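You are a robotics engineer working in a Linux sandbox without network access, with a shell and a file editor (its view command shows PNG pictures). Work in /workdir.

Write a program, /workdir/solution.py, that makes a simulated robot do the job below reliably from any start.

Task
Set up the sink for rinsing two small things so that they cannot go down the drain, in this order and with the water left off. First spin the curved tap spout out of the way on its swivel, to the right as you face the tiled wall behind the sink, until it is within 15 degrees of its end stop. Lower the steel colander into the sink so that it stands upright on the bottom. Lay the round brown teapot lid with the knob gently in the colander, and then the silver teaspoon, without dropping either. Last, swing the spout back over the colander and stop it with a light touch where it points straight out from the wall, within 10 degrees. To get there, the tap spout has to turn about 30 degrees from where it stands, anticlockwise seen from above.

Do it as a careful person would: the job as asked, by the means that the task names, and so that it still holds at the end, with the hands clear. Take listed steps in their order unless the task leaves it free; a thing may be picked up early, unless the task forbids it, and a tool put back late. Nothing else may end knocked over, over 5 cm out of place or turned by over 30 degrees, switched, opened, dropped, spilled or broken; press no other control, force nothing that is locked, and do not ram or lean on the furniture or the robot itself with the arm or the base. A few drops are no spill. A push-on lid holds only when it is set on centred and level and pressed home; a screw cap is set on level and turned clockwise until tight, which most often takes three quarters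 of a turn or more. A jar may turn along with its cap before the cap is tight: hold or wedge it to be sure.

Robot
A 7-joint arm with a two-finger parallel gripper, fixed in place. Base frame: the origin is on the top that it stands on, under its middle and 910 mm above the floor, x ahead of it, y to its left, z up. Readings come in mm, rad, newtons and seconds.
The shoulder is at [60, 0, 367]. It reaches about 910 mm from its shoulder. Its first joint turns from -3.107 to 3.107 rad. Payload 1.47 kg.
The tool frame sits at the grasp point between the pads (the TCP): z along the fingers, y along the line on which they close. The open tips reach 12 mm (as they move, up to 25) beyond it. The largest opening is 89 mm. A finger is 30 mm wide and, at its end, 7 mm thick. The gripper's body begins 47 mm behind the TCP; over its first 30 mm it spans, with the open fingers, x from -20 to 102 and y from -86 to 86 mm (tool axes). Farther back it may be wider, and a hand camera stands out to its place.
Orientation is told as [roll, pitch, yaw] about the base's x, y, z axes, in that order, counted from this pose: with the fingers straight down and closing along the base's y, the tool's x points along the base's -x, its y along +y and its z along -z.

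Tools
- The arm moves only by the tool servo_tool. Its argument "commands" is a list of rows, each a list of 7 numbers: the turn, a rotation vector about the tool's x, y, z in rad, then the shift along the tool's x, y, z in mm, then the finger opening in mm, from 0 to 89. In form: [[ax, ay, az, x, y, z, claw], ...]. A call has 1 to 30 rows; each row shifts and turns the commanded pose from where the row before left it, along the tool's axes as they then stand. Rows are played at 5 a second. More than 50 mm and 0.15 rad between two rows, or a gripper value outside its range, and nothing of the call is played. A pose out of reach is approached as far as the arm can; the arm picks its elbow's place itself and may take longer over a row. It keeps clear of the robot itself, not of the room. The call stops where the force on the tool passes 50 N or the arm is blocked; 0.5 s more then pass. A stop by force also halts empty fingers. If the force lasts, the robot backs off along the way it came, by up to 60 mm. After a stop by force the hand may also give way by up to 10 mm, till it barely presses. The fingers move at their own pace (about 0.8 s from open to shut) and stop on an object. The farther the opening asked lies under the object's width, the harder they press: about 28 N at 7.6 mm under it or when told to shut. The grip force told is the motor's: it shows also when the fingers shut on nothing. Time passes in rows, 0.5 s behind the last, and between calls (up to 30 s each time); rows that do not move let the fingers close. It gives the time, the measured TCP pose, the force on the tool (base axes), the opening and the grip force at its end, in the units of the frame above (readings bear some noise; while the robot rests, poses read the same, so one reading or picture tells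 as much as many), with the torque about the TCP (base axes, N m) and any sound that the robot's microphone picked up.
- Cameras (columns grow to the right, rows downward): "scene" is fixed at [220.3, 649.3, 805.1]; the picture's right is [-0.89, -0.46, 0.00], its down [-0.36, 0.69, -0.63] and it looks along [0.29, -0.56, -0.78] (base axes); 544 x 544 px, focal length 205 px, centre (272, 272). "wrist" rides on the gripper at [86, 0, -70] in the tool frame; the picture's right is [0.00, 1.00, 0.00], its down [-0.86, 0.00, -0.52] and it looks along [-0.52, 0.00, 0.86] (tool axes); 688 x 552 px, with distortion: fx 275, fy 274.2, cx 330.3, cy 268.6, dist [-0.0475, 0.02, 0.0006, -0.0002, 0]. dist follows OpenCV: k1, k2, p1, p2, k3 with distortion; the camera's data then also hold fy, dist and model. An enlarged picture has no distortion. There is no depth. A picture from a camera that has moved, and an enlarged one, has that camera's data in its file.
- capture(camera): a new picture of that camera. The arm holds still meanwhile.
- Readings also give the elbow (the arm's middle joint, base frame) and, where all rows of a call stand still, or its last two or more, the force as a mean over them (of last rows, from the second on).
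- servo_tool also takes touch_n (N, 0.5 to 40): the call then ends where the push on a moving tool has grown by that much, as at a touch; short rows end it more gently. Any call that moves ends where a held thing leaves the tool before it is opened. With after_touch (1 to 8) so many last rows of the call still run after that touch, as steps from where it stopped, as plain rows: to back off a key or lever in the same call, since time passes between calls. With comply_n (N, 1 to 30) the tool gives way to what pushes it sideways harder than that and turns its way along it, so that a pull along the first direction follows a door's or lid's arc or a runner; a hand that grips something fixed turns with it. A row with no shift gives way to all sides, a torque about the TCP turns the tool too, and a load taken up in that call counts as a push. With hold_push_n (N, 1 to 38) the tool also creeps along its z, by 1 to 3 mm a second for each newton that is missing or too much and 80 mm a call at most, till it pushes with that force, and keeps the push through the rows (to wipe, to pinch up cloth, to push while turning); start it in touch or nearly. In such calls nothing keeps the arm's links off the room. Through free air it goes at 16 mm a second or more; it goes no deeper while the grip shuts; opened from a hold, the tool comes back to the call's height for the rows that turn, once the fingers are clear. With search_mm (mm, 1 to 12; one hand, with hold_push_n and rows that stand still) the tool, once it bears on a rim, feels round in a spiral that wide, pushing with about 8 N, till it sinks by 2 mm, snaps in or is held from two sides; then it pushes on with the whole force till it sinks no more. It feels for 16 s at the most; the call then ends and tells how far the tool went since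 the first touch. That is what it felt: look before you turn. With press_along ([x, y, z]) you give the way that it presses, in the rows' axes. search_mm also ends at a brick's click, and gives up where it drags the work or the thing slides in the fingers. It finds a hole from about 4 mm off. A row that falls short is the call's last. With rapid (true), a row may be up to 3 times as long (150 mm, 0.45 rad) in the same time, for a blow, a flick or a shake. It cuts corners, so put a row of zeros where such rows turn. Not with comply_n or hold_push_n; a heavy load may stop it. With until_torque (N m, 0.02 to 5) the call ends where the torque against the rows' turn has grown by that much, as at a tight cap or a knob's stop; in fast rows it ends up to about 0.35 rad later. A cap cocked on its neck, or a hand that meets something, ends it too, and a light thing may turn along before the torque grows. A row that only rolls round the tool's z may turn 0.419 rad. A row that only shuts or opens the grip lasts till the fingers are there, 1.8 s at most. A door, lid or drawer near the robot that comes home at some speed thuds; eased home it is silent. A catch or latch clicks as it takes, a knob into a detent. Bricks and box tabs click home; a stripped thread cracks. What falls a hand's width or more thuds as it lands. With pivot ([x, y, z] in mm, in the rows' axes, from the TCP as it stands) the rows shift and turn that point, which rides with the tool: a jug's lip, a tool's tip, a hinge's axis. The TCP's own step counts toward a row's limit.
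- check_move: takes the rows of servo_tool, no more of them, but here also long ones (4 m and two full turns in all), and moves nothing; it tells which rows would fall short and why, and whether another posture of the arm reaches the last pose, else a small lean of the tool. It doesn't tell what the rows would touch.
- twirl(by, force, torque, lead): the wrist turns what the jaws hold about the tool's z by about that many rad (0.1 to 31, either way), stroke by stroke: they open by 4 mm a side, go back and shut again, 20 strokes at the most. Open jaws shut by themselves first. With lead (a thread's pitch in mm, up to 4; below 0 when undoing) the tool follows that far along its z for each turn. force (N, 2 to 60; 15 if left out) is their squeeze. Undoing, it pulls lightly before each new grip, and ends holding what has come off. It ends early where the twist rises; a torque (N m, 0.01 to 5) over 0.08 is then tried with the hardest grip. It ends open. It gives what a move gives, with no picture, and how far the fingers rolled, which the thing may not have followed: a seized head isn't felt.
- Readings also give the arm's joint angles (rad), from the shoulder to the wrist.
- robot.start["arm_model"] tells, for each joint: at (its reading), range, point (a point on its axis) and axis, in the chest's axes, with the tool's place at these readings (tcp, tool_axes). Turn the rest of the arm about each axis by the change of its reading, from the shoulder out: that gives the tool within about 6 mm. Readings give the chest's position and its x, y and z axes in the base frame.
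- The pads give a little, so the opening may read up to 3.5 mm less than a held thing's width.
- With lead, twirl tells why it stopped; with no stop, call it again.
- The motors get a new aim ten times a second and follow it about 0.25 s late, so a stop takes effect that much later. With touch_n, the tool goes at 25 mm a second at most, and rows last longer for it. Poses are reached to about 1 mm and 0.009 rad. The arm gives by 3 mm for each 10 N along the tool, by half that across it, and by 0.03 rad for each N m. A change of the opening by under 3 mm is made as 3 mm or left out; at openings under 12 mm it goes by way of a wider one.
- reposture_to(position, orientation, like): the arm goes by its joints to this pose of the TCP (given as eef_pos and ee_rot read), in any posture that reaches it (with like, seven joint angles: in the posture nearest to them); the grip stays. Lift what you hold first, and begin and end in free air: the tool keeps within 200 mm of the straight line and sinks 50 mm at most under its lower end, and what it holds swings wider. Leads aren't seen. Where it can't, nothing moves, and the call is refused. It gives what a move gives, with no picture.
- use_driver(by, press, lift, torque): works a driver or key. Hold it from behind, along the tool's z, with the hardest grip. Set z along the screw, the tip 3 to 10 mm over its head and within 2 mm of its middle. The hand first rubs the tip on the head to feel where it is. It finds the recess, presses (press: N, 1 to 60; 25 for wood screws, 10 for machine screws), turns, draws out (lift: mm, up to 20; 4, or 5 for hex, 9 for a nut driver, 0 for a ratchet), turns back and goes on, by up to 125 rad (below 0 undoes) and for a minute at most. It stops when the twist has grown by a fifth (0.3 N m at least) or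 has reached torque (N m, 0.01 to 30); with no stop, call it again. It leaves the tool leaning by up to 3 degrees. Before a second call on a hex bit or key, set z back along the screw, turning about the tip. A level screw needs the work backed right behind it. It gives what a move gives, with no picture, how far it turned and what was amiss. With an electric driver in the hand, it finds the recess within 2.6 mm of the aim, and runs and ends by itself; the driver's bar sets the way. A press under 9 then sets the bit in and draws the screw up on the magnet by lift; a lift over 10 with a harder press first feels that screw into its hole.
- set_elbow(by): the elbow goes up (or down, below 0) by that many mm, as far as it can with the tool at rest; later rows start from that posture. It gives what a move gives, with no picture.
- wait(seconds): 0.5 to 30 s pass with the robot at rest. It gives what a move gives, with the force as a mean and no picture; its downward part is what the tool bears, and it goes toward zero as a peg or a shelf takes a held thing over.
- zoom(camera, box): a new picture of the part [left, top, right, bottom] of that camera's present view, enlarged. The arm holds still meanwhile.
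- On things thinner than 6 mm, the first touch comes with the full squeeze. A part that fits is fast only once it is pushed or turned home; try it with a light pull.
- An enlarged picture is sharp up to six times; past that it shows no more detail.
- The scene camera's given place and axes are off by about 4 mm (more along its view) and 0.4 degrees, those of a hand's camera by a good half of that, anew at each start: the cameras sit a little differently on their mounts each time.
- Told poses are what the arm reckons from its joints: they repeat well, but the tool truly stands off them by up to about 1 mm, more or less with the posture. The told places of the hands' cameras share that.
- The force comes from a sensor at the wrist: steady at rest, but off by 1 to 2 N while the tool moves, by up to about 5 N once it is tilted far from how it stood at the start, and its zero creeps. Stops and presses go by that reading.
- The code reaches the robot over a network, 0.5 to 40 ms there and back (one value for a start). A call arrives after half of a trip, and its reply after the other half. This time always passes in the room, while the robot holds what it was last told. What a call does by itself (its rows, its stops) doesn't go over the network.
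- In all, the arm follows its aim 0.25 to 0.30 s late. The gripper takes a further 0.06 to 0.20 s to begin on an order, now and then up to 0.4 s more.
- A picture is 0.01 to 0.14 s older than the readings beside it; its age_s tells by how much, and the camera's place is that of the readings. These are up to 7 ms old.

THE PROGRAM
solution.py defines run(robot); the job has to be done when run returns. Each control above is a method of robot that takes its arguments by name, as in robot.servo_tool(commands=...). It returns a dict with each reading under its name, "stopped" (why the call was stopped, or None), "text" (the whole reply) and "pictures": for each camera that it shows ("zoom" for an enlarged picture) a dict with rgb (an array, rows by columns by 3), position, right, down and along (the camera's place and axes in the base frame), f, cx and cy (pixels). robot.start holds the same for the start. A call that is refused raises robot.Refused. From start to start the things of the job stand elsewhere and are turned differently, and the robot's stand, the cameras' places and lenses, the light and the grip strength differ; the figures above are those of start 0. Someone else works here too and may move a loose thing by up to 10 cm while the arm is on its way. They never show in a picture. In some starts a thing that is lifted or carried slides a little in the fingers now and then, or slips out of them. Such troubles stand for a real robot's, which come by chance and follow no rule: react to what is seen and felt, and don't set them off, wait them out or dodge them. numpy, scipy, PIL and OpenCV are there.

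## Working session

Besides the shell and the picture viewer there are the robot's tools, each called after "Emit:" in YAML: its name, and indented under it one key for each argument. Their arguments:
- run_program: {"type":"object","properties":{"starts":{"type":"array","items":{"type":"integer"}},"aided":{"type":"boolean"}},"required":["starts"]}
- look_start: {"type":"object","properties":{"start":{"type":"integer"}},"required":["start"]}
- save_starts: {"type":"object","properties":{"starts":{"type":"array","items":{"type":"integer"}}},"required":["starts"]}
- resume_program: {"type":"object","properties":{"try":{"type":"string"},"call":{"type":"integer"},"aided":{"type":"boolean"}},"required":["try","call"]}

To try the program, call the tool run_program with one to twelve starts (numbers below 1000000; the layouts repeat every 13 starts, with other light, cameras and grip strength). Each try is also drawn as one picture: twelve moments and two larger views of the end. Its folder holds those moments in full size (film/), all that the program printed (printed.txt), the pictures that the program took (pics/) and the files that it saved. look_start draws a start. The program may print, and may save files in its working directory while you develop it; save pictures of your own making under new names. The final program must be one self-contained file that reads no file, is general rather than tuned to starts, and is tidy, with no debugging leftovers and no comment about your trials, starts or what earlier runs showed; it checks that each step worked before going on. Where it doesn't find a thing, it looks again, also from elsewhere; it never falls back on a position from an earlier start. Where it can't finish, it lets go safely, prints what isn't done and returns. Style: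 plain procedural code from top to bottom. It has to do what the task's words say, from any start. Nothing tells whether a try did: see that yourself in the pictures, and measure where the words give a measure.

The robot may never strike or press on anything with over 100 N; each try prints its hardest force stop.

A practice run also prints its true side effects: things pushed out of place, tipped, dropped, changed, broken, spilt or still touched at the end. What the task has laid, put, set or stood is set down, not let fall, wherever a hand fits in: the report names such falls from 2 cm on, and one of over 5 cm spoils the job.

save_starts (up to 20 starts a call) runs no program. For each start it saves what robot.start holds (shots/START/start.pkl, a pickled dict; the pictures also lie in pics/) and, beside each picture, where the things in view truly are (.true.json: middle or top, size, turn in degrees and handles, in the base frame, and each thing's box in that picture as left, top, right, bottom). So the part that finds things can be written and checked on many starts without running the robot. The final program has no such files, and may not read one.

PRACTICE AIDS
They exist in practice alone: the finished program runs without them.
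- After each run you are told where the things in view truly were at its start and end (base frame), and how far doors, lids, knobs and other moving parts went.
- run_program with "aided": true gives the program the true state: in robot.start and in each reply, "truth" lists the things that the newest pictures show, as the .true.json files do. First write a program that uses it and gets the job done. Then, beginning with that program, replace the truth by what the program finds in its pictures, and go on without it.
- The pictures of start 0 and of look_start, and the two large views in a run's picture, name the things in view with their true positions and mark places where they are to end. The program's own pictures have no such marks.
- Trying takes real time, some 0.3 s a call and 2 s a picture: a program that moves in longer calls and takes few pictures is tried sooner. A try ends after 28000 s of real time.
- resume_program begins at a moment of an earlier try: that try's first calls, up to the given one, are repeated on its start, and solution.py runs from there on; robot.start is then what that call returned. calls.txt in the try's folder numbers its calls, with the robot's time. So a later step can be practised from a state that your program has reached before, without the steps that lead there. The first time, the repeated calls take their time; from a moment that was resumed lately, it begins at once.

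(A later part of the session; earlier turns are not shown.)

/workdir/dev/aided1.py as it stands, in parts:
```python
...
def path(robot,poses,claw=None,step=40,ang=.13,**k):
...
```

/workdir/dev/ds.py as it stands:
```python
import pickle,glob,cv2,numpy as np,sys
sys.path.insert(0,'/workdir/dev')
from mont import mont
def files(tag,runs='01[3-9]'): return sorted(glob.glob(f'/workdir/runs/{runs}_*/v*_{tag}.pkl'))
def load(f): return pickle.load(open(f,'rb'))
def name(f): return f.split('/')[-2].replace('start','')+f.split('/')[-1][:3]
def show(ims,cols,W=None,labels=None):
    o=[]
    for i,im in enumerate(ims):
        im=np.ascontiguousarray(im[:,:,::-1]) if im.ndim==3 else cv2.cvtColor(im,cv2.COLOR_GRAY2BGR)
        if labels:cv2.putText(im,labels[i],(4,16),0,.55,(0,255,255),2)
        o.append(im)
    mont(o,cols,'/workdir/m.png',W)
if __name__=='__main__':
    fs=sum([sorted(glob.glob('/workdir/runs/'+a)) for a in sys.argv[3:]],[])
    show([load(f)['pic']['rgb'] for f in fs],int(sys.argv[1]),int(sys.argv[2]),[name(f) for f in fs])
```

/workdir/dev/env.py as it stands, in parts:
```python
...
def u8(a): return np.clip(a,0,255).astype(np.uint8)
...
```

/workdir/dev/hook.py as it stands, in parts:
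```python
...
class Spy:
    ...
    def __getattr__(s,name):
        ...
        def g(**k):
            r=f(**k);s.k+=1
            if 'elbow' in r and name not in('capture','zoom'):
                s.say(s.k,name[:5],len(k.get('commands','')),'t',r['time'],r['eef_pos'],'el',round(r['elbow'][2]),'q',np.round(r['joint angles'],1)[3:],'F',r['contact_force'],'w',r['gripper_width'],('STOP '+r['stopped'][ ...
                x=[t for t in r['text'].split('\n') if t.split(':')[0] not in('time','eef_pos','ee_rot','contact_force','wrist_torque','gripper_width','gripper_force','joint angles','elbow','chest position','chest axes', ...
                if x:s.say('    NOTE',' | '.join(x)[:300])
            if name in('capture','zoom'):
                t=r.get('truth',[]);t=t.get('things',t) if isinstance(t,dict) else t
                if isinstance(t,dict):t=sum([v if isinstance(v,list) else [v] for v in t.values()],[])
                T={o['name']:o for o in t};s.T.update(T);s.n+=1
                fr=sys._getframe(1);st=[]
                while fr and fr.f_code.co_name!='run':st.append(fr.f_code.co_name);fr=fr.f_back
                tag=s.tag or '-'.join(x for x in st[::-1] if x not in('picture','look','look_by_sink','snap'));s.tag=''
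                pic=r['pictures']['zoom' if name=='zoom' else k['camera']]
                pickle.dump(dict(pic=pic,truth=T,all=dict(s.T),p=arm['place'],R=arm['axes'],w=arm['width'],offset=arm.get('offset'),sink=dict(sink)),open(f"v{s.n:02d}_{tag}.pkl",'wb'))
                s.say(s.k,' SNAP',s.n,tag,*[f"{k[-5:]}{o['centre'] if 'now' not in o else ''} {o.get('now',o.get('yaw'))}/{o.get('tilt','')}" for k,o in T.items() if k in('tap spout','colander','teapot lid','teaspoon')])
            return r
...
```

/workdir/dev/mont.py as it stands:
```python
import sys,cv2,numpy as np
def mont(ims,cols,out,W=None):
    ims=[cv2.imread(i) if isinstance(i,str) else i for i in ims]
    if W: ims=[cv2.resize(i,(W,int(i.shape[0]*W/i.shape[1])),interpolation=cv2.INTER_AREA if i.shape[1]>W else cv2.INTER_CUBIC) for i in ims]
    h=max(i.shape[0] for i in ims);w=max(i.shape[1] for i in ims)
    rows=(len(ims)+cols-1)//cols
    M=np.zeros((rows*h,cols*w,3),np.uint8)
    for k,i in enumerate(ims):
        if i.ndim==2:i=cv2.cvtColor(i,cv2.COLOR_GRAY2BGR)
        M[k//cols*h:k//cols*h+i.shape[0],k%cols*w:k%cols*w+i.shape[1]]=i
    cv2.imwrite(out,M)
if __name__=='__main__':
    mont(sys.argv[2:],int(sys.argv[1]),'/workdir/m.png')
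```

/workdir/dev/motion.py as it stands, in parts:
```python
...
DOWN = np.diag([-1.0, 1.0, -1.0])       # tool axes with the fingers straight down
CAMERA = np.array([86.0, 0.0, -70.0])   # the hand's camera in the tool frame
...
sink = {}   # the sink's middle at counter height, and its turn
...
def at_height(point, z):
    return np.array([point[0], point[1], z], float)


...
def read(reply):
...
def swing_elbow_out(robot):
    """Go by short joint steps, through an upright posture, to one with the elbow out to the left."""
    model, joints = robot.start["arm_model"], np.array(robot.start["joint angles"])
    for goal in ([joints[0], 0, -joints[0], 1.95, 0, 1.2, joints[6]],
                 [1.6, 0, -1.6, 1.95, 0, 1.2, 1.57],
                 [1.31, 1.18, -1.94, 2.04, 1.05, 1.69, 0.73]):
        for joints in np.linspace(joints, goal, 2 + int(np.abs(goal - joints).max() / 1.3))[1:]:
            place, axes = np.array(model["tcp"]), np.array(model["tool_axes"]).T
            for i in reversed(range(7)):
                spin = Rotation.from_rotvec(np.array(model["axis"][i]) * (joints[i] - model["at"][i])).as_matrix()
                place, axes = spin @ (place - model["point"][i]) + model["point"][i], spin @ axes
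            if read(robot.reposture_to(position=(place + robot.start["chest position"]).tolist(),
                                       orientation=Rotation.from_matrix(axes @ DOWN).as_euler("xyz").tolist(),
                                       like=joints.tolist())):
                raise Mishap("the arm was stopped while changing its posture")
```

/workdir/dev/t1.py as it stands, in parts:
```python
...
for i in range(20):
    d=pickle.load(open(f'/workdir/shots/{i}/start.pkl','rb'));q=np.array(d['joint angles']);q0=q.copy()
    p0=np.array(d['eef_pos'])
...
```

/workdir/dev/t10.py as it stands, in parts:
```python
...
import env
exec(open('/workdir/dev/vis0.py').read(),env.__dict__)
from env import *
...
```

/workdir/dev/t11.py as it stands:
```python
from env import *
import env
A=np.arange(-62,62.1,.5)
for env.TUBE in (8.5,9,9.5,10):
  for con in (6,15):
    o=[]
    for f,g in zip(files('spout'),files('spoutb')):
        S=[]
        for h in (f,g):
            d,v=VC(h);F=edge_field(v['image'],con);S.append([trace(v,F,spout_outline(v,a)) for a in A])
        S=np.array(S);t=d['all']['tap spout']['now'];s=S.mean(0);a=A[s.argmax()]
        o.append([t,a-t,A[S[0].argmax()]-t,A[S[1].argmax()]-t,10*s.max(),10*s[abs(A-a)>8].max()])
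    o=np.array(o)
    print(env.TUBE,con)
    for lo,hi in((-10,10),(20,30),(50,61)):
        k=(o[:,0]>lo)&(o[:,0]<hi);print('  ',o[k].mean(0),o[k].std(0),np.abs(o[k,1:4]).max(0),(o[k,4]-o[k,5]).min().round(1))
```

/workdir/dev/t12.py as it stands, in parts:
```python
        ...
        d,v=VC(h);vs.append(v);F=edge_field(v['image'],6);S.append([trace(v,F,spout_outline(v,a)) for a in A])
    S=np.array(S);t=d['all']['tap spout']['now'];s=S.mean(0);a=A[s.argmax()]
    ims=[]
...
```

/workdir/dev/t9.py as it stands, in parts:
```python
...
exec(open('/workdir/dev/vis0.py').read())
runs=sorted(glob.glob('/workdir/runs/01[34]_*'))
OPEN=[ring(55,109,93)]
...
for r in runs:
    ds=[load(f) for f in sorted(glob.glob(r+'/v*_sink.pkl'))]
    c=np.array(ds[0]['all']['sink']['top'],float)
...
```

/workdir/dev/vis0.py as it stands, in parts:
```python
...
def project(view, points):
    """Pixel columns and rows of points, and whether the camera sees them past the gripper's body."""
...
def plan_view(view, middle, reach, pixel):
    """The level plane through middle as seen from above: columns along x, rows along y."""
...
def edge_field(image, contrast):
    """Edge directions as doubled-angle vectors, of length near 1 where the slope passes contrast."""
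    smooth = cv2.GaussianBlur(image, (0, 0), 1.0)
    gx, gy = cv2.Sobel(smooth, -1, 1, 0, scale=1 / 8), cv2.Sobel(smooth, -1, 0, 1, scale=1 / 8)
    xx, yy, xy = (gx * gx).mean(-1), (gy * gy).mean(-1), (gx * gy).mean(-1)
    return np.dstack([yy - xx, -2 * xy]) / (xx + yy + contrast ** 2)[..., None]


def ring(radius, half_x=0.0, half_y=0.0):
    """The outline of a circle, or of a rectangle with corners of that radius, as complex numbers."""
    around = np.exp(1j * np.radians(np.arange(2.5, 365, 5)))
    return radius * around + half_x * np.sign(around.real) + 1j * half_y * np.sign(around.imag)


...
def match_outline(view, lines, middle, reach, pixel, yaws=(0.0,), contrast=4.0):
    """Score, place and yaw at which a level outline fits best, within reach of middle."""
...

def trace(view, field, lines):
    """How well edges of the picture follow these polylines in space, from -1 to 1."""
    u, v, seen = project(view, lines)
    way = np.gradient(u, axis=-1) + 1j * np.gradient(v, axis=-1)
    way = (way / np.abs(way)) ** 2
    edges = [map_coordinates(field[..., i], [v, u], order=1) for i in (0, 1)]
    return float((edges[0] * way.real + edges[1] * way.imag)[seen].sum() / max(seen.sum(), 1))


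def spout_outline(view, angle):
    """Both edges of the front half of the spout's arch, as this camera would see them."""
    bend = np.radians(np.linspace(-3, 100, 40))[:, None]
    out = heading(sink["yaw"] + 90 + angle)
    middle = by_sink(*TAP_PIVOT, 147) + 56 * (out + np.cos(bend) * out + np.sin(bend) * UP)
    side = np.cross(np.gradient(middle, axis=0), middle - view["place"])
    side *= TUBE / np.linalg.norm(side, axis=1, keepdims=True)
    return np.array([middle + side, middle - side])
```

View /workdir/m.png

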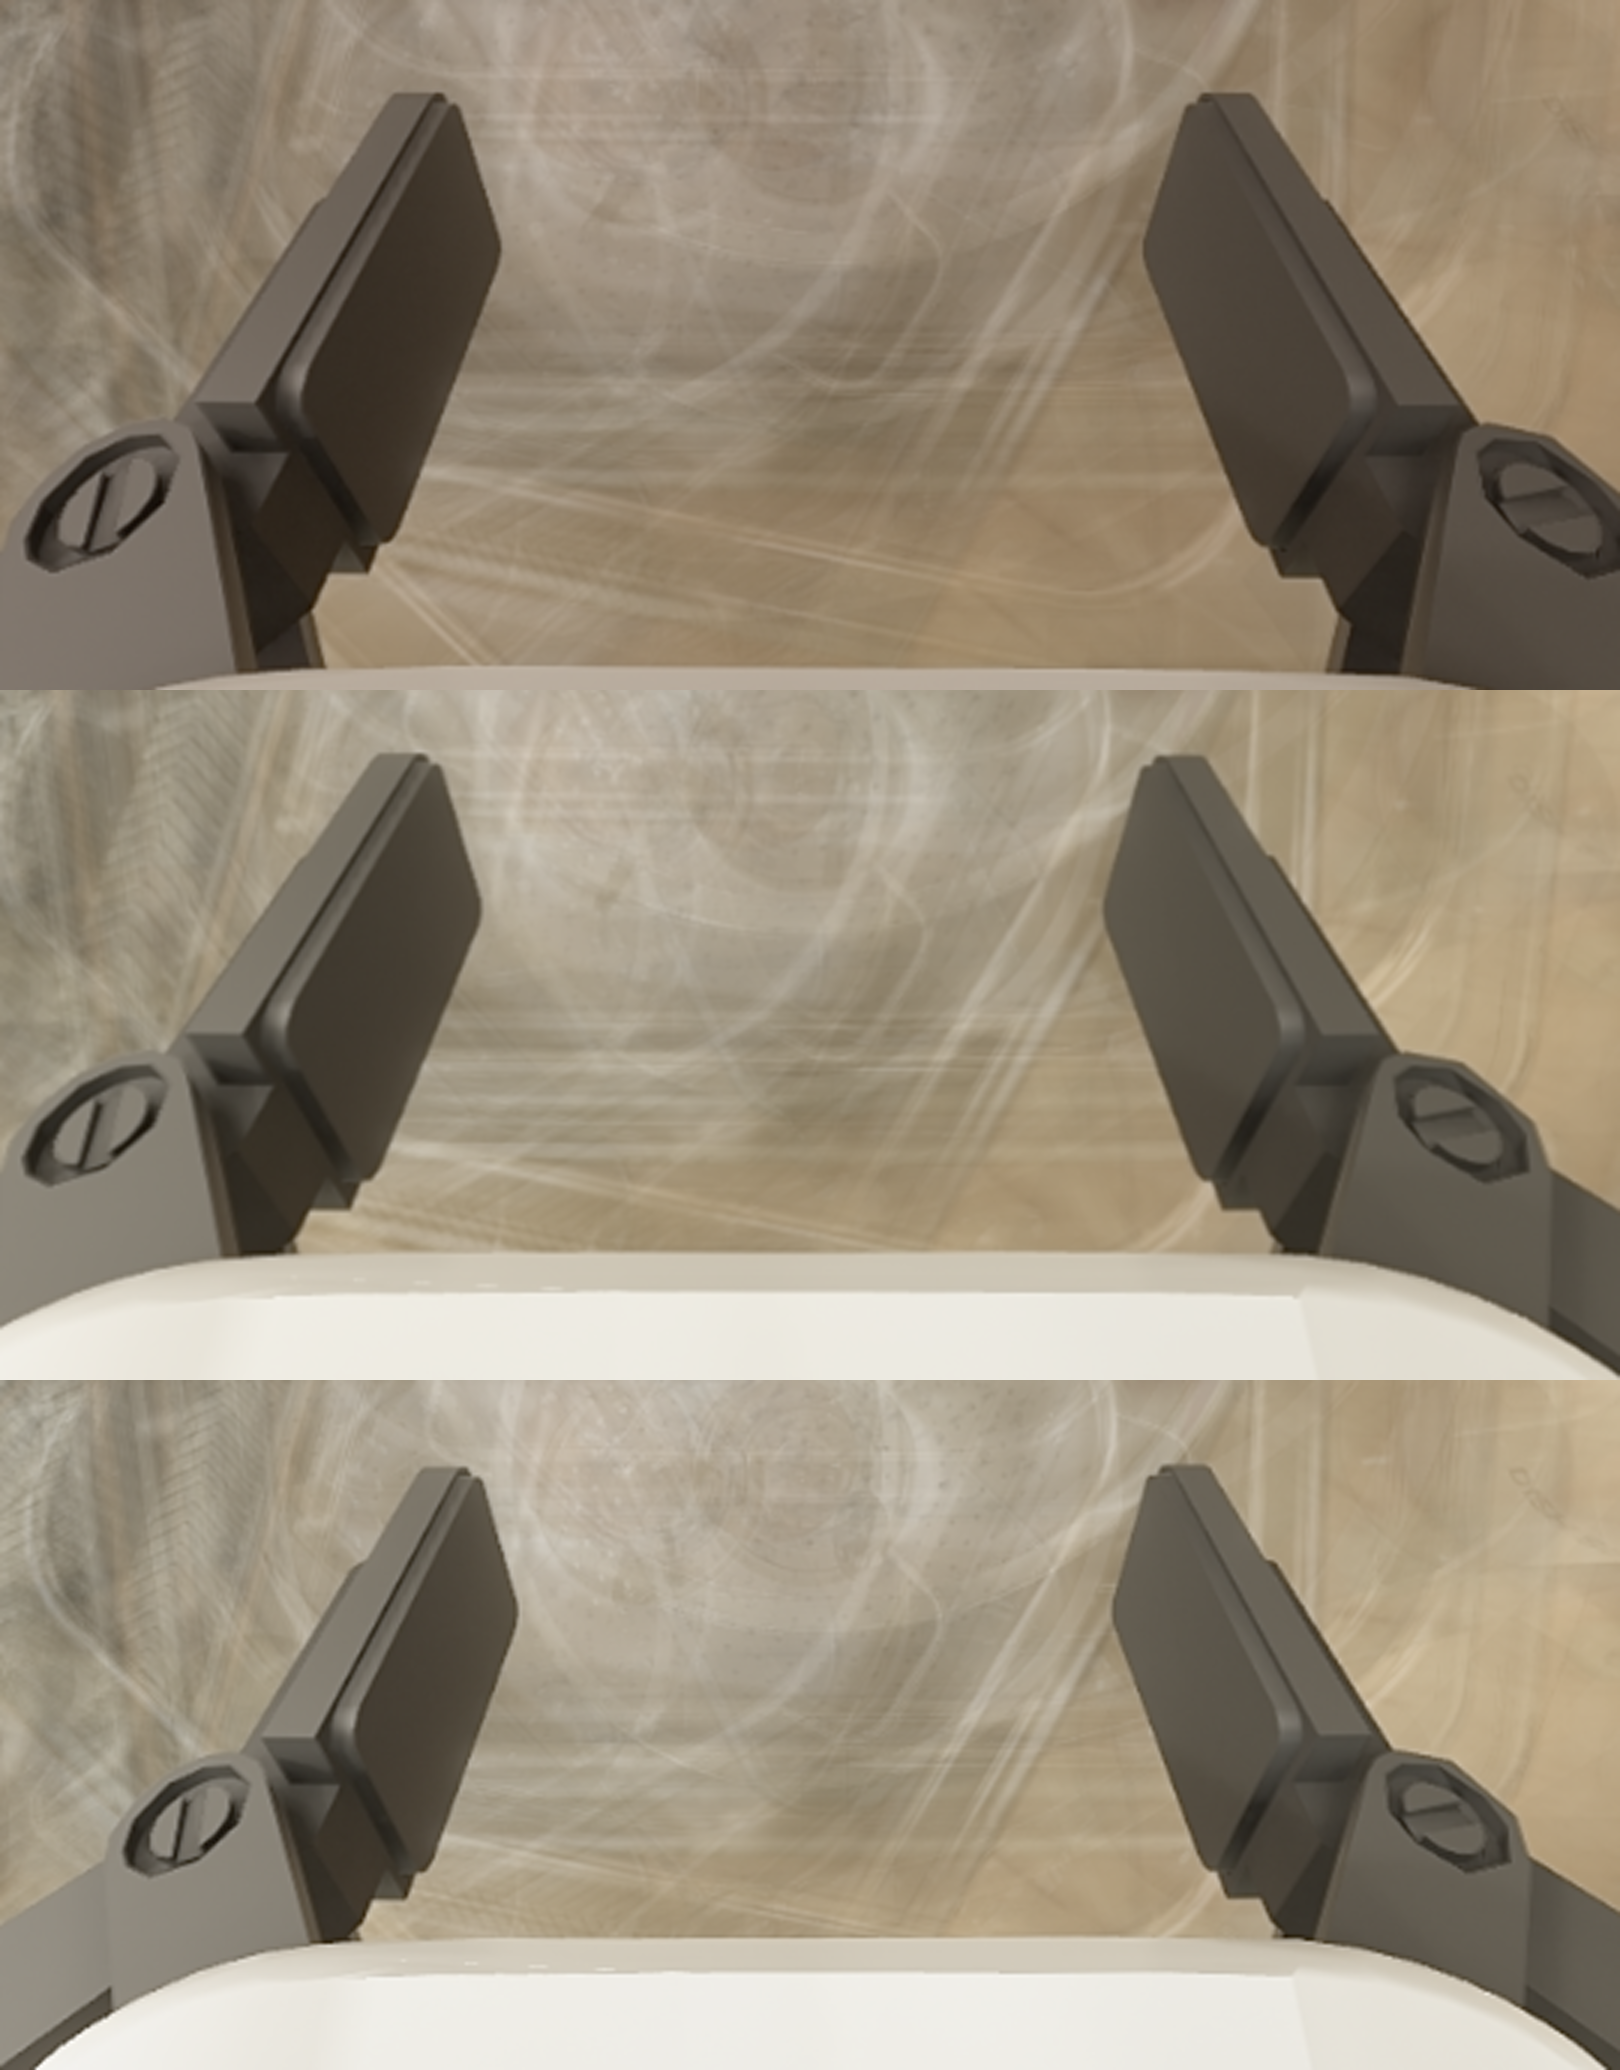

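```bash
cd /workdir/dev && python3 - <<'E'
import re
s=open('vis0.py').read()
a=s.index('def trace');b=s.index('def spout_outline')
s=s[:a]+'''def trace(view, field, lines):
    """How well the picture's edges follow polylines in space, from -1 to 1, for each set of lines."""
    u, v, seen = project(view, lines)
    way = np.gradient(u, axis=-1) + 1j * np.gradient(v, axis=-1)
    way = (way / np.abs(way)) ** 2
    edges = [map_coordinates(field[..., i], [v, u], order=1) for i in (0, 1)]
    fit = (edges[0] * way.real + edges[1] * way.imag) * seen
    return fit.sum((-1, -2)) / np.maximum(seen.sum((-1, -2)), 0.5 * np.prod(seen.shape[-2:]))


def match_shift(view, field, lines, reach, step):
    """Score and shift, of at most reach along each axis, at which polylines in space fit best."""
    shift = np.zeros(3)
    for span, pitch in ((reach, step), ([step] * 3, step / 4)):
        shifts = shift + np.stack(np.meshgrid(*[np.arange(-r, r + 0.01, pitch) for r in span]), -1).reshape(-1, 3)
        scores = trace(view, field, lines + shifts[:, None, None])
        shift = shifts[scores.argmax()]
    return scores.max(), shift


'''+s[b:]
open('vis0.py','w').write(s)
E
cat > t14.py <<'E'
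from env import *
import time
from scipy.optimize import minimize
def toolview(pic,R):
    A=np.array([pic['right'],pic['down'],pic['along']],float)@R
    return dict(image=np.asarray(pic['rgb'],np.float32),place=CAMERA.copy(),axes=A,f=pic['f'],fy=pic['fy'],cx=pic['cx'],cy=pic['cy'],dist=pic['dist'])
vs=[];nm=[]
for r in sorted(glob.glob('/workdir/runs/01[34]_*')):
    d=load(r+'/v01_sink.pkl');vs.append(toolview(d['pic'],d['R']));nm.append(r[-9:])
for i in range(20):
    s=load(f'/workdir/shots/{i}/start.pkl');vs.append(toolview(s['pictures']['wrist'],Rotation.from_euler('xyz',s['ee_rot']).as_matrix()@DOWN));nm.append(i)
print(np.round(np.mean([v['axes'] for v in vs],0)*1000),np.std([v['axes'] for v in vs],0)*1000)
A=np.mean([v['axes'] for v in vs],0)
for v in vs:v['axes']=A
F=[edge_field(v['image'],8) for v in vs]
def model(p):
    yo,zt,zp,xp=p
    segs=[((15,yo,zt-16),(15,yo,zt-1)),((15,yo-1,zt),(15,yo-5,zt)),((11,44.5,zp),(-10,44.5,zp)),((-xp,44.5,zp-4),(-xp,44.5,zp-30))]
    return np.array([np.linspace(np.multiply(a,[1,s,1]),np.multiply(b,[1,s,1]),8) for a,b in segs for s in(1,-1)])
p=np.array([53,12,11,14.]);T=np.zeros((len(vs),3))
for it in range(4):
    t0=time.time();o=[match_shift(v,f,model(p),[10]*3,1) for v,f in zip(vs,F)];T=np.array([x[1] for x in o]);S=np.array([x[0] for x in o])
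    print(p,S.mean().round(2),S.min().round(2),T.mean(0),T.std(0),(time.time()-t0)/len(vs))
    for k in range(4):
        c=p[k]+np.arange(-3,3.01,.25);sc=[sum(trace(v,f,model(np.r_[p[:k],x,p[k+1:]])+t) for v,f,t in zip(vs,F,T)) for x in c];p[k]=c[np.argmax(sc)]
print(np.c_[S*10,T@A.T])
ims=[]
for k in (2,5,11,14):
    v=vs[k];im=cv2.resize(u8((v['image']/255)**.6*255),None,fx=3,fy=3,interpolation=cv2.INTER_CUBIC)
    u,w,_=project(v,model(p)+T[k])
    for x,y in zip(u.ravel(),w.ravel()):cv2.circle(im,(int(3*x+1),int(3*y+1)),1,(0,255,0),-1)
    ims.append(im[900:1400,400:1600].copy())
show(ims,1)
E
python3 t14.py
```

```text
[[  -0. 1000.    0.]
 [-856.   -0. -517.]
 [-517.   -0.  856.]] [[1.  0.  1.1]
 [0.5 1.2 0.8]
 [0.8 1.  0.5]]
[53. 12. 11. 14.] 0.77 0.62 [-1.1  0.   0.6] [1.8 1.7 2.6] 0.08103569597005844
[52.8 12.  10.8 13.2] 0.79 0.65 [-1.   0.   0.7] [1.8 1.7 2.5] 0.07914765924215317
[52.8 12.  10.8 13.2] 0.79 0.65 [-1.   0.   0.7] [1.8 1.7 2.5] 0.07560302317142487
[52.8 12.  10.8 13.2] 0.79 0.65 [-1.   0.   0.7] [1.8 1.7 2.5] 0.07848871499300003
[[ 8.3  2.8 -0.3  0.4]
 [ 7.8 -0.5  2.6 -0.5]
 [ 8.1  0.5  1.6  2.7]
 [ 7.9 -3.   0.5  3. ]
 [ 8.  -3.5  2.2  0.2]
 [ 7.9 -2.8 -2.1 -2.8]
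 [ 8.   1.5 -0.7  0.7]
 [ 7.7 -1.5  0.  -0.6]
 [ 7.5 -2.   1.1  4.5]
 [ 8.6  0.5  0.2  3.9]
 [ 6.9  0.  -1.3  4.2]
 [ 7.6  1.2  0.7 -6.6]
 [ 8.7  2.8 -0.4  0.6]
 [ 8.4 -0.5 -0.7  4. ]
 [ 8.2 -0.2  1.3  3.1]
 [ 7.5 -1.2 -2.1  4. ]
 [ 7.9  2.3 -0.9  3. ]
 [ 7.5  0.5  0.8 -0.4]
 [ 7.4  0.5 -0.6 -0.4]
 [ 8.4 -0.2  3.3  0.3]
 [ 8.4 -1.3  0.6 -3.4]
 [ 9.1  2.8  0.6  0.4]
 [ 7.4 -1.7  2.1 -1.1]
 [ 8.5 -0.5  2.7 -1. ]
 [ 6.5  0.3  3.2  2.8]
 [ 7.1  1.8  0.7  5.7]
 [ 7.3 -1.  -0.8  0.4]
 [ 7.7 -0.2  0.9  5.8]
 [ 7.7  1.7 -0.5 -2.1]
 [ 8.4 -0.7  2.3  0.5]
 [ 8.3  0.3 -1.3  3. ]
 [ 7.7  3.   0.6  2.4]]
```

View /workdir/m.png

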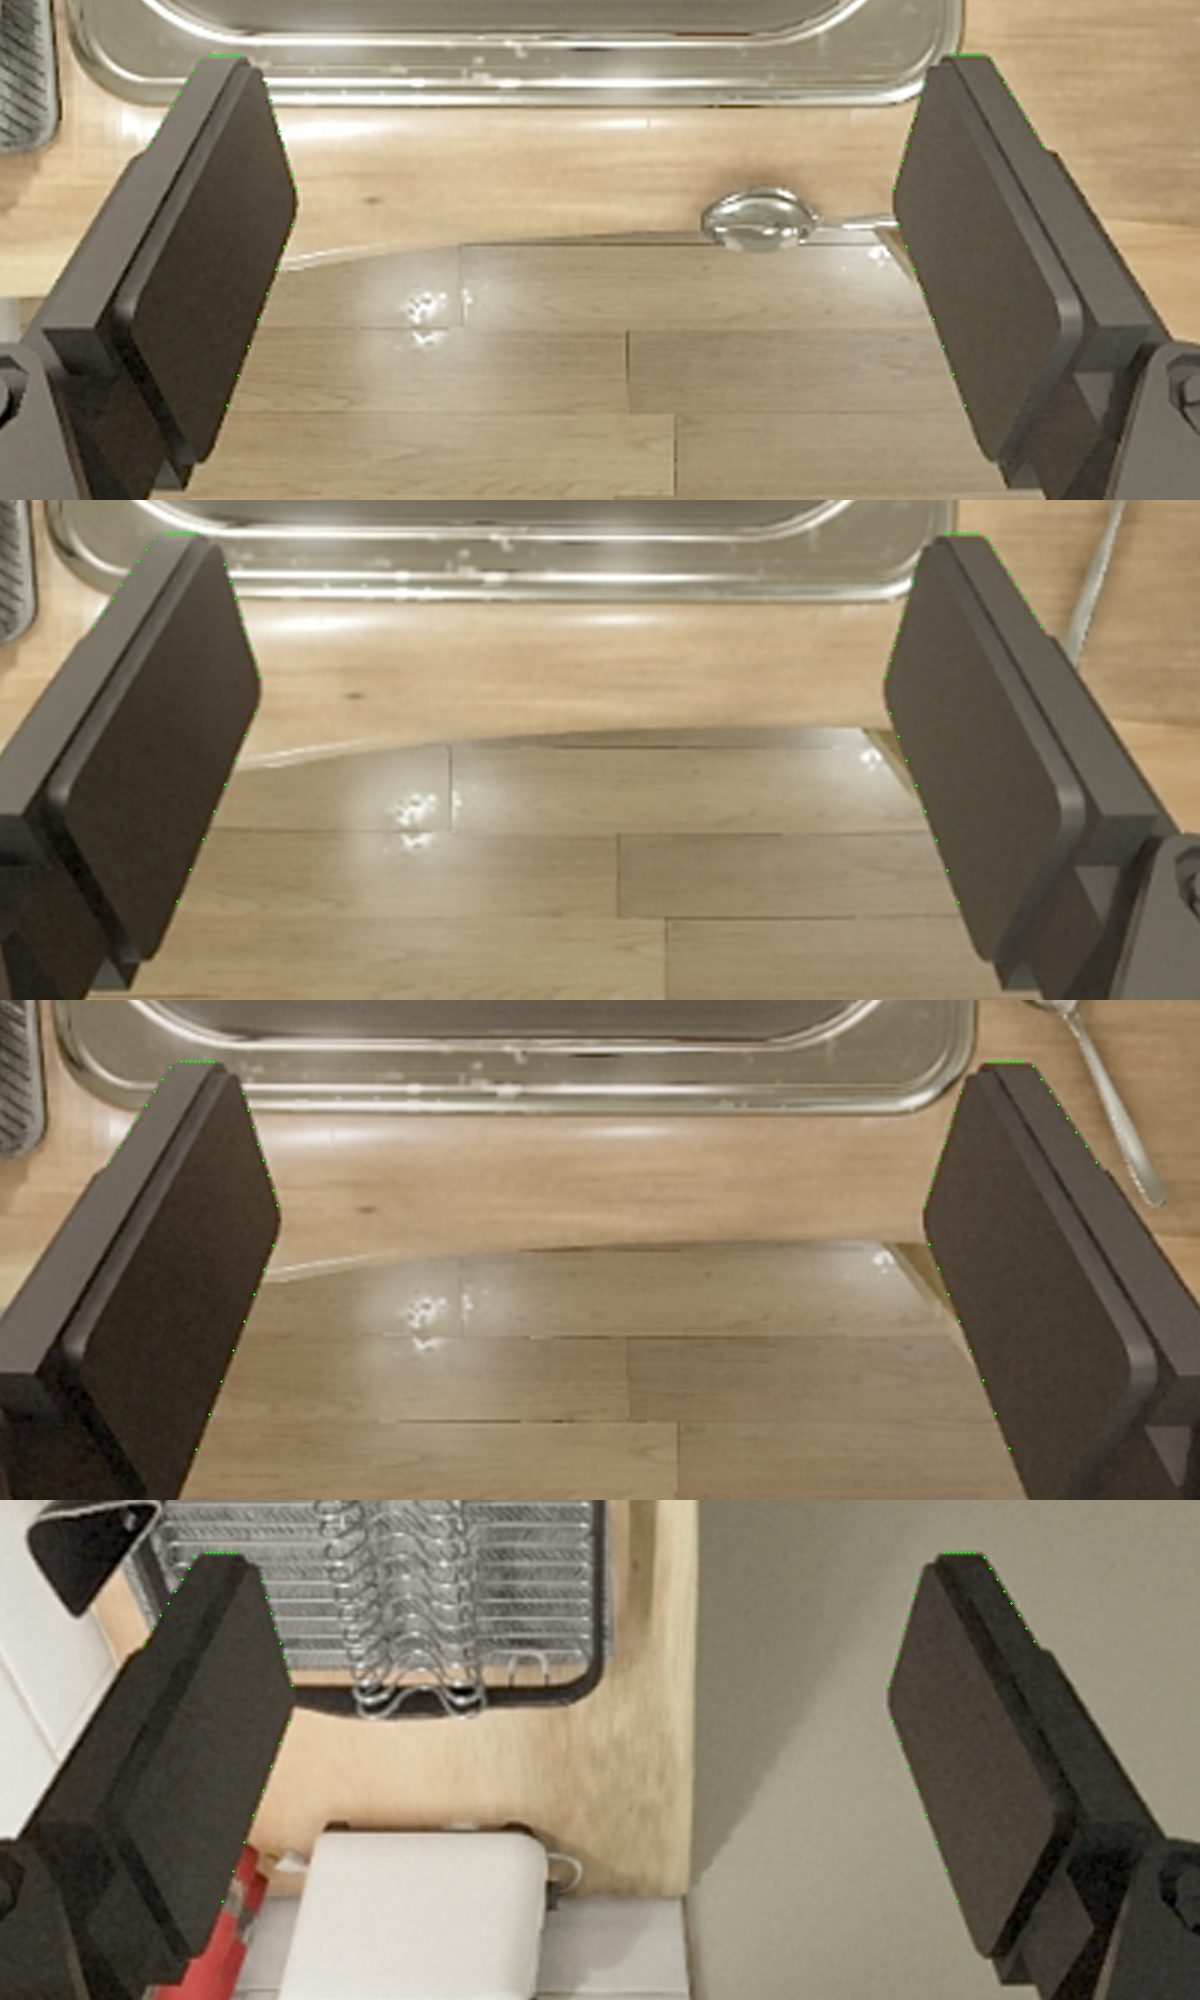

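```bash
cd /workdir/dev && cat > env.py <<'E'
import sys,os;sys.path.insert(0,'/workdir/dev')
from ds import *
exec(open('/workdir/dev/motion.py').read())
exec(open('/workdir/dev/vis0.py').read())
np.set_printoptions(precision=1,suppress=True,linewidth=170)
def V(d,off=np.zeros(3)):
    c=d['pic'];A=np.array([c['right'],c['down'],c['along']],float)
    return dict(image=np.asarray(c['rgb'],np.float32),place=np.array(c['position'],float)+d['R']@off,axes=A,f=c['f'],fy=c.get('fy',c['f']),cx=c['cx'],cy=c['cy'],dist=c.get('dist',[0]*5))
def u8(a): return np.clip(a,0,255).astype(np.uint8)
SEG=[((15,52.8,-4),(15,52.8,11)),((15,51.8,12),(15,47.8,12)),((11,44.5,10.8),(-10,44.5,10.8)),((-13.2,44.5,7),(-13.2,44.5,-19))]
FING=np.array([np.linspace(a,b,8)*[1,s,1] for a,b in SEG for s in(1,-1)])
def calib(run):
    fn=run+'/off2.pkl'
    if not os.path.exists(fn):
        ds=[load(f) for f in sorted(glob.glob(run+'/v*_sink.pkl'))]
        d=ds[0];v=V(d);v=dict(v,place=CAMERA,axes=v['axes']@d['R'])
        off=-match_shift(v,edge_field(v['image'],12),FING,[12]*3,1)[1]
        c=np.array(ds[0]['all']['sink']['top'],float)
        P=[match_outline(V(d,off),[ring(59.5)],c,15,1,contrast=10)[1] for d in ds]
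        pickle.dump((off,P),open(fn,'wb'))
    return pickle.load(open(fn,'rb'))
def VC(f):
    d=load(f);off,P=calib(os.path.dirname(f));sink.update(middle=at_height(np.mean(P,0),0),yaw=0.)
    return d,V(d,off)
E
cat > t15.py <<'E'
from env import *
import env
res=[]
for r in sorted(glob.glob('/workdir/runs/01[34]_*')):
    off,P=calib(r);c=np.array(load(r+'/v01_sink.pkl')['all']['sink']['top'],float)
    o=[*(np.array(P)-c)[:,:2].ravel(),*(np.mean(P,0)-c)[:2]]
    for tag in('lid','lidhover'):
        g=sorted(glob.glob(r+f'/v*_{tag}.pkl'))
        if not g:o+=[np.nan]*2;continue
        d,v=VC(g[0]);l=np.array(d['all']['teapot lid']['centre'],float)
        o+=[*(match_outline(v,[ring(42.8)],at_height(l,9.5),15,.5,contrast=6)[1]-l)[:2]]
    print(r[-9:],np.array(o),off);res.append(o)
print(np.nanmean(res,0),np.nanstd(res,0))
E
python3 t15.py; sed -i 's/(8.5,9,9.5,10)/(8,8.5,9)/; s/(6,15)/(4,8)/' t11.py; python3 t11.py
```

```text
13_start0 [-2.3 -0.8 -2.7 -0.4 -4.  -0.2 -3.  -0.4 -0.1  1.   0.1  1.3] [-0.  -2.5 -0.8]
3_start11 [-1.7 -3.6 -2.8 -2.5 -2.6 -2.3 -2.4 -2.8  0.1 -1.5  0.7 -0.1] [2.  0.8 1.8]
_start101 [-1.4 -1.6 -3.  -1.3 -2.7 -0.  -2.4 -1.  -0.3  0.  -0.4  1.5] [ 2.8 -0.5 -1.5]
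_start102 [-0.2 -3.1 -3.8 -4.1 -4.2 -1.2 -2.7 -2.8 -0.7 -1.8 -1.3  0.8] [ 2.   3.  -2.2]
_start103 [-0.5 -2.5 -2.1 -3.4 -2.9 -1.3 -1.9 -2.4  0.3 -0.6  0.3 -0.6] [2.  3.5 1. ]
_start104 [-0.  -2.1 -3.1 -3.3 -4.  -0.9 -2.4 -2.1  0.3 -0.6 -0.3  1.3] [-3.   2.8  1.2]
_start105 [-1.8 -2.5 -3.9 -1.7 -1.6  0.4 -2.4 -1.3 -0.2 -0.2 -0.5  2. ] [-0.  -1.5 -1.2]
_start106 [-2.8 -0.9 -6.  -1.4 -4.3  2.3 -4.4 -0.   nan  nan  nan  nan] [-0.2  1.2  0.5]
_start107 [ 3.5 -6.6  0.7 -6.7  0.1 -3.6  1.4 -5.7  1.3 -3.5  0.3 -2. ] [ 3.2  2.  -3.5]
_start109 [-2.9 -2.4 -3.7 -1.9 -3.8 -1.6 -3.5 -2.  -0.  -0.1  0.1  0.4] [ 2.2 -0.5 -3.5]
_start110 [-1.7 -4.8 -3.5 -2.6 -1.8 -1.9 -2.3 -3.1 -0.1 -1.5  0.6  0.4] [ 0.8 -0.  -4.5]
_start112 [-4.3 -2.8 -5.1 -0.2 -4.3 -2.2 -4.5 -1.7 -2.6 -0.1 -0.3  1.3] [-2.8 -1.   6. ]
[-1.3 -2.8 -3.3 -2.5 -3.  -1.  -2.5 -2.1 -0.2 -0.8 -0.1  0.6] [1.9 1.6 1.6 1.7 1.3 1.5 1.4 1.4 0.9 1.2 0.6 1.1]
8 4
   [-0.8 -0.8 -0.4 -1.4  5.8  2.4] [1.4 0.7 0.6 0.7 0.2 0.2] [1.7 1.3 2.2] 2.7
   [25.   0.   0.4 -0.2  5.8  2.6] [0.  0.6 0.8 0.6 0.4 0.2] [1.5 2.5 1.5] 2.4
   [56.   0.7  0.9 -0.1  6.7  1.9] [0.4 1.  1.5 0.7 0.5 0.1] [2.8 4.8 1.5] 3.3
8 8
   [-0.8 -0.4 -0.4 -0.9  4.3  1.9] [1.4 1.  0.6 1.1 0.3 0.2] [1.7 1.3 2.2] 1.8
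   [25.   0.2  0.5 -0.2  4.4  1.8] [0.  0.8 0.8 0.8 0.3 0.1] [2.  2.5 2. ] 1.8
   [56.   0.8  1.  -0.1  5.3  1.5] [0.4 1.1 1.5 0.6 0.6 0.2] [4.3 4.8 1.1] 2.4
8.5 4
   [-0.8 -0.3  0.3 -0.4  6.   2.4] [1.4 0.4 0.8 0.8 0.3 0.2] [0.8 1.9 2.2] 3.0
   [25.   0.1  0.1 -0.2  5.9  2.6] [0.  0.6 0.6 0.7 0.2 0.2] [1.5 1.5 1.5] 2.8
   [56.   0.8  1.2 -0.2  6.7  2. ] [0.4 1.4 1.5 0.6 0.6 0.1] [4.8 5.3 1.5] 3.2
8.5 8
   [-0.8 -0.1  0.3 -0.3  4.7  1.9] [1.4 0.5 0.8 0.6 0.4 0.2] [0.7 1.9 1.5] 2.2
   [25.   0.2  0.2  0.1  4.5  1.9] [0.  0.7 0.6 1.  0.3 0.1] [1.5 1.5 1.5] 2.1
   [56.   0.6  1.3 -0.1  5.4  1.6] [0.4 1.3 1.4 0.6 0.6 0.1] [4.8 4.8 1.1] 2.5
9 4
   [-0.8 -0.3  0.5 -0.4  6.3  2.4] [1.4 0.5 0.5 0.4 0.3 0.2] [1.2 1.4 1.1] 3.1
   [25.   0.4  0.5  0.2  5.8  2.6] [0.  0.5 0.5 0.9 0.4 0.2] [1.5 1.5 1.5] 2.3
   [56.   0.6  1.   0.1  6.6  2. ] [0.4 1.5 1.6 0.8 0.6 0.1] [4.8 5.3 1.7] 2.8
9 8
   [-0.8 -0.3  0.5 -0.4  4.9  1.9] [1.4 0.5 0.6 0.4 0.4 0.2] [1.2 1.4 1.1] 2.3
   [25.   0.5  0.4  0.4  4.5  1.9] [0.  0.6 0.5 0.8 0.5 0.1] [1.5 1.5 1.5] 1.5
   [56.   0.6  1.1  0.1  5.3  1.6] [0.4 1.4 1.6 0.7 0.6 0.1] [4.8 5.3 1.3] 2.3
```

```bash
cd /workdir/dev && cat > t16.py <<'E'
from env import *
import env
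OPEN=[ring(55,109,93)]
OUT=[np.r_[184.5-100j,ring(25,161,151)[:36]-1.5,-187.5-100j]]
for nm,L in (('open',OPEN),('both',OPEN+OUT)):
  for con in (6,15):
    o=[]
    for f in files('sink'):
        d,v=VC(f);c=at_height(d['all']['sink']['top'],0)
        s,p,y=match_outline(v,L,c+[-2,-1,0],8,1.,np.arange(-3,3.1,.25),con)
        o.append([s*10,*(p-c)[:2],y])
    o=np.array(o).reshape(-1,3,4);print(nm,con,*o.mean(0),'|',*o.std(0),o.mean(1).std(0))
A=np.arange(-62,62.1,.5);env.TUBE=9
for tag in('spout','spoutb'):
    o=[]
    for h in files(tag):
        d,v=VC(h);F=edge_field(v['image'],4);s=trace(v,F,np.array([spout_outline(v,a) for a in A]));a=A[s.argmax()];t=d['all']['tap spout']['now']
        o.append([t,a-t,10*s.max(),10*s[abs(A-a)>8].max()])
    o=np.array(o)
    for lo,hi in((-10,10),(20,30),(50,61)):
        k=(o[:,0]>lo)&(o[:,0]<hi);print('  ',o[k].mean(0),o[k].min(0),o[k].max(0))
E
python3 t16.py; cd ..;  python3 dev/ds.py 4 470 '014_start101/v0[89]*' '014_start101/v1[0-6]*' '014_start106/v1[0-2]*'
```

```text
open 6 [ 7.8 -2.3  0.5  0.8] [ 7.4 -4.1  1.8  0.5] [ 7.  -2.2 -0.4  1.8] | [0.2 2.7 1.9 0.6] [0.2 2.6 2.  0.6] [0.3 1.5 1.6 0.3] [0.2 2.1 1.6 0.4]
open 15 [ 5.3 -2.7  0.1  0.8] [ 5.3 -1.9  0.5  0.2] [ 4.3 -1.9 -0.5  1.5] | [0.4 2.4 1.9 0.5] [0.3 1.4 2.4 0.6] [0.4 1.4 1.9 0.5] [0.3 1.6 1.7 0.3]
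both 6 [ 6.7 -2.7  0.4  0.3] [ 6.2 -5.7  1.2  0.6] [ 6.3 -2.  -0.3  1.4] | [0.3 2.5 2.7 0.5] [0.3 2.4 1.7 0.3] [0.4 1.6 1.3 0.5] [0.3 2.  1.7 0.3]
both 15 [ 4.2 -2.9 -0.5  0.4] [ 4.1 -5.9  1.5  0.5] [ 3.8 -1.9 -0.3  1.4] | [0.4 2.6 2.4 0.5] [0.3 2.4 2.  0.5] [0.5 1.5 1.8 0.4] [0.4 1.9 1.7 0.3]
   [-0.8  0.5  6.6  2.9] [-1.8 -0.5  6.1  2.5] [3.5 1.4 7.1 3.3]
   [25.   0.5  5.8  3.5] [25.  -0.5  5.2  2.9] [25.   1.5  6.5  3.9]
   [56.   1.   6.8  2.2] [55.3 -2.   6.3  1.9] [56.7  5.3  7.5  2.8]
   [-0.8 -0.4  6.7  3.1] [-1.8 -1.1  6.1  2.6] [3.5 0.5 7.2 3.4]
   [25.   0.2  6.2  3.3] [25.  -1.5  5.5  2.9] [25.   1.   6.8  3.8]
   [56.   0.1  7.1  3.1] [55.3 -1.   6.5  2.7] [56.7  1.7  7.6  3.5]
```

View /workdir/m.png

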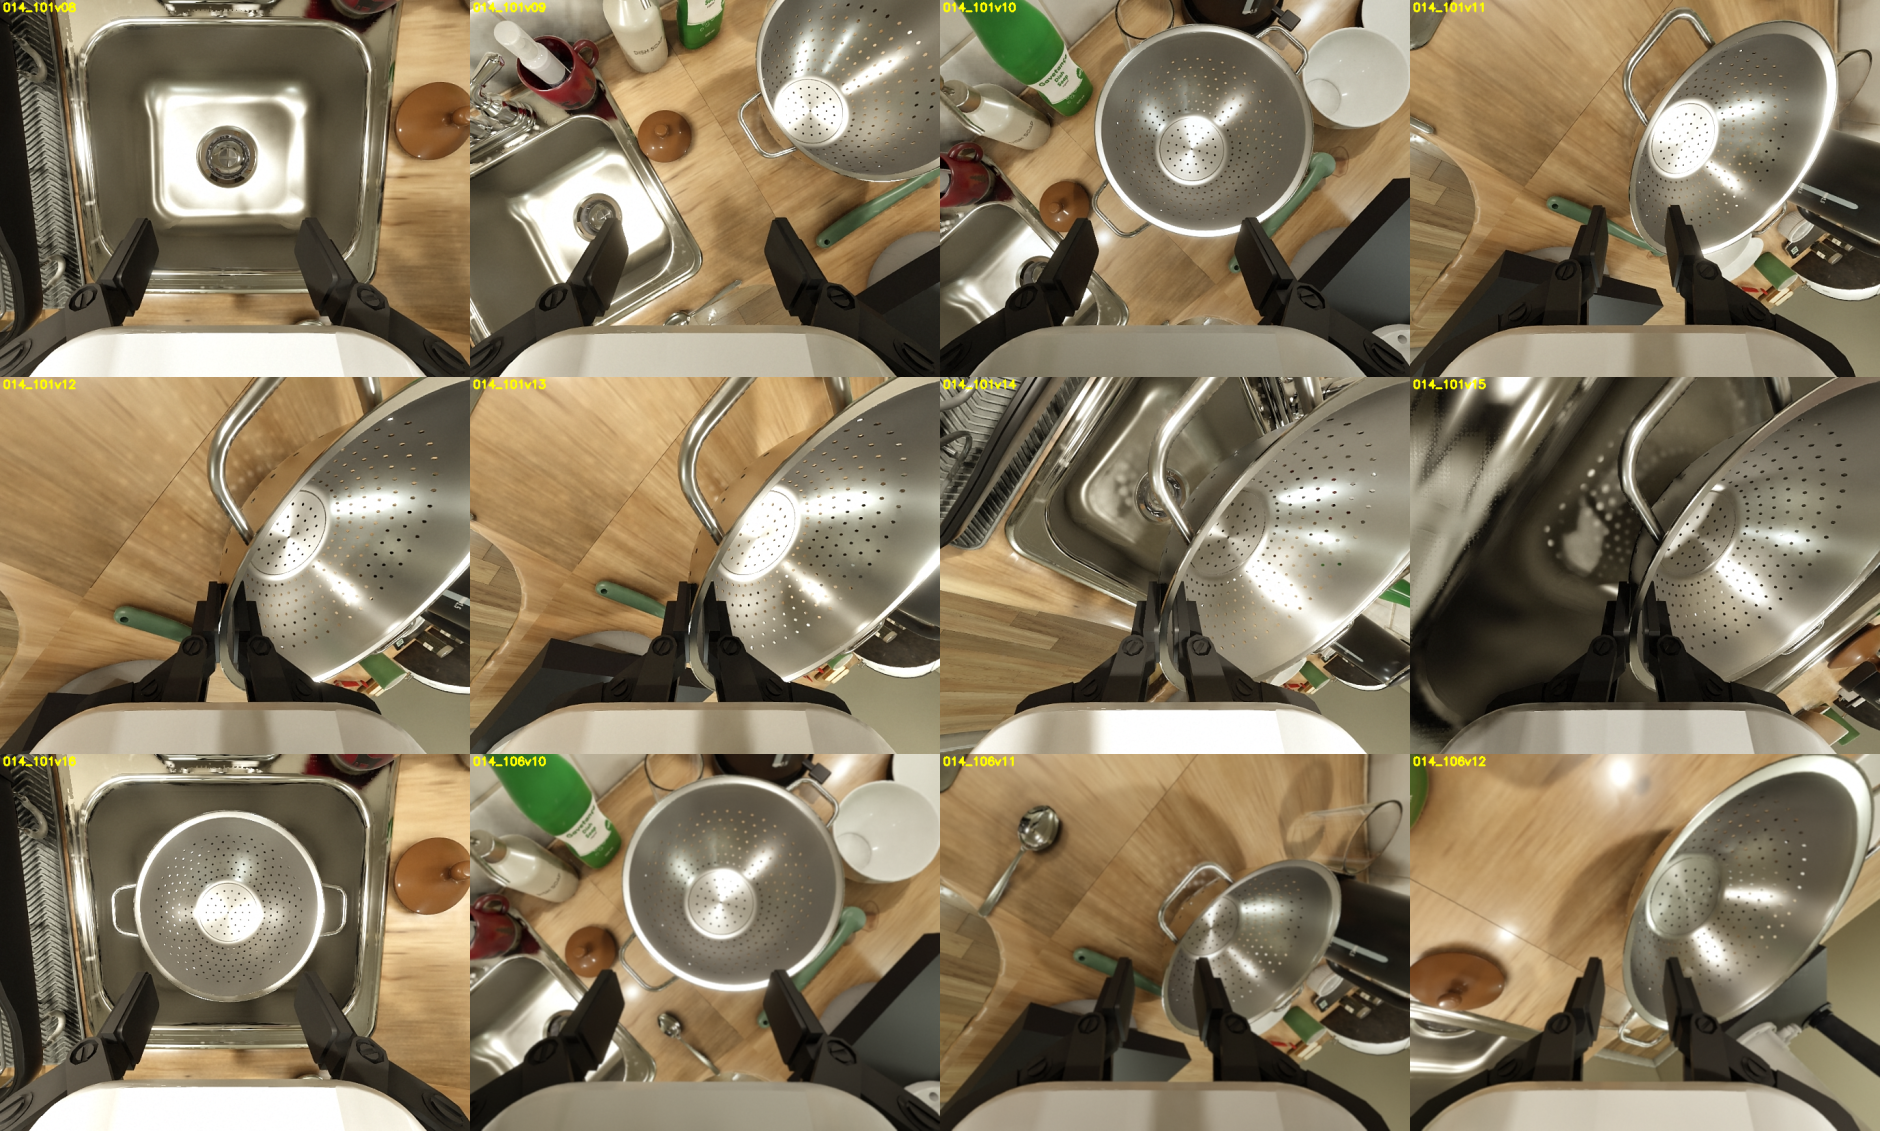

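```bash
cd /workdir/dev && cat > t17.py <<'E'
from env import *
import time
ims=[]
for tag in('counter','colander','colhover','colgrip','colover','lidin'):
    A=[]
    for f in files(tag):
        d,v=VC(f);o=d['all']['colander'];c=np.array(o['centre'],float)
        if abs((o['yaw']+90)%180-90)>3:continue
        A.append(plan_view(v,at_height(c,c[2]+61),165,.55)[0])
    ims.append(u8(np.mean(A,0)))
show(ims,3)
for tag in('colander','colhover','lidin'):
  for dz in(59,61,63):
    o=[]
    for f in files(tag)[:12]:
        d,v=VC(f);c=np.array(d['all']['colander']['centre'],float)
        b=max(((*match_outline(v,[ring(r)],at_height(c,c[2]+dz),6,1,contrast=10)[:2],r) for r in np.arange(114.5,122,1)),key=lambda t:t[0])
        b2=max(((*match_outline(v,[ring(r)],at_height(c,c[2]+dz),6,1,contrast=10)[:2],r) for r in np.arange(106,114,1)),key=lambda t:t[0])
        o.append([b[0]*10,*(b[1]-c)[:2],b[2],b2[0]*10,*(b2[1]-c)[:2],b2[2]])
    print(tag,dz,np.mean(o,0),np.std(o,0))
E
python3 t17.py
```

```text
colander 59 [  6.9  -1.2  -0.2 120.    7.5  -0.1  -0.2 112.9] [0.4 1.1 1.5 1.7 0.9 0.6 1.4 0.3]
colander 61 [  6.8  -0.2  -0.  119.4   7.5   0.9  -0.  111.9] [0.4 0.9 1.4 0.5 0.9 0.7 1.3 0.5]
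colander 63 [  6.8   0.7   0.1 118.2   7.5   1.8   0.1 110.8] [0.4 0.8 1.3 0.6 1.  0.8 1.2 0.6]
colhover 59 [  5.3  -2.3  -2.1 121.    5.6   1.9  -0.4 112.5] [0.6 0.8 1.4 0.6 0.7 1.  1.2 0.5]
colhover 61 [  5.4   0.6  -1.4 119.3   5.5   4.8   0.4 110.6] [0.6 0.7 1.4 0.7 0.8 1.  1.2 0.5]
colhover 63 [  5.4   3.5  -0.6 117.3   4.7   6.1   0.9 109.7] [0.6 0.7 1.3 0.7 0.9 1.3 2.5 1.6]
lidin 59 [  8.3   0.2   0.4 121.5   7.8   0.6  -0.5 113. ] [0.2 0.6 0.9 0.  0.4 0.5 0.9 0. ]
lidin 61 [  8.3   0.2   0.5 120.5   7.9   0.6  -0.4 112.2] [0.2 0.6 0.9 0.  0.4 0.5 1.  0.4]
lidin 63 [  8.3   0.2   0.6 119.5   7.9   0.7  -0.3 111.2] [0.1 0.5 0.9 0.  0.4 0.5 1.  0.4]
```

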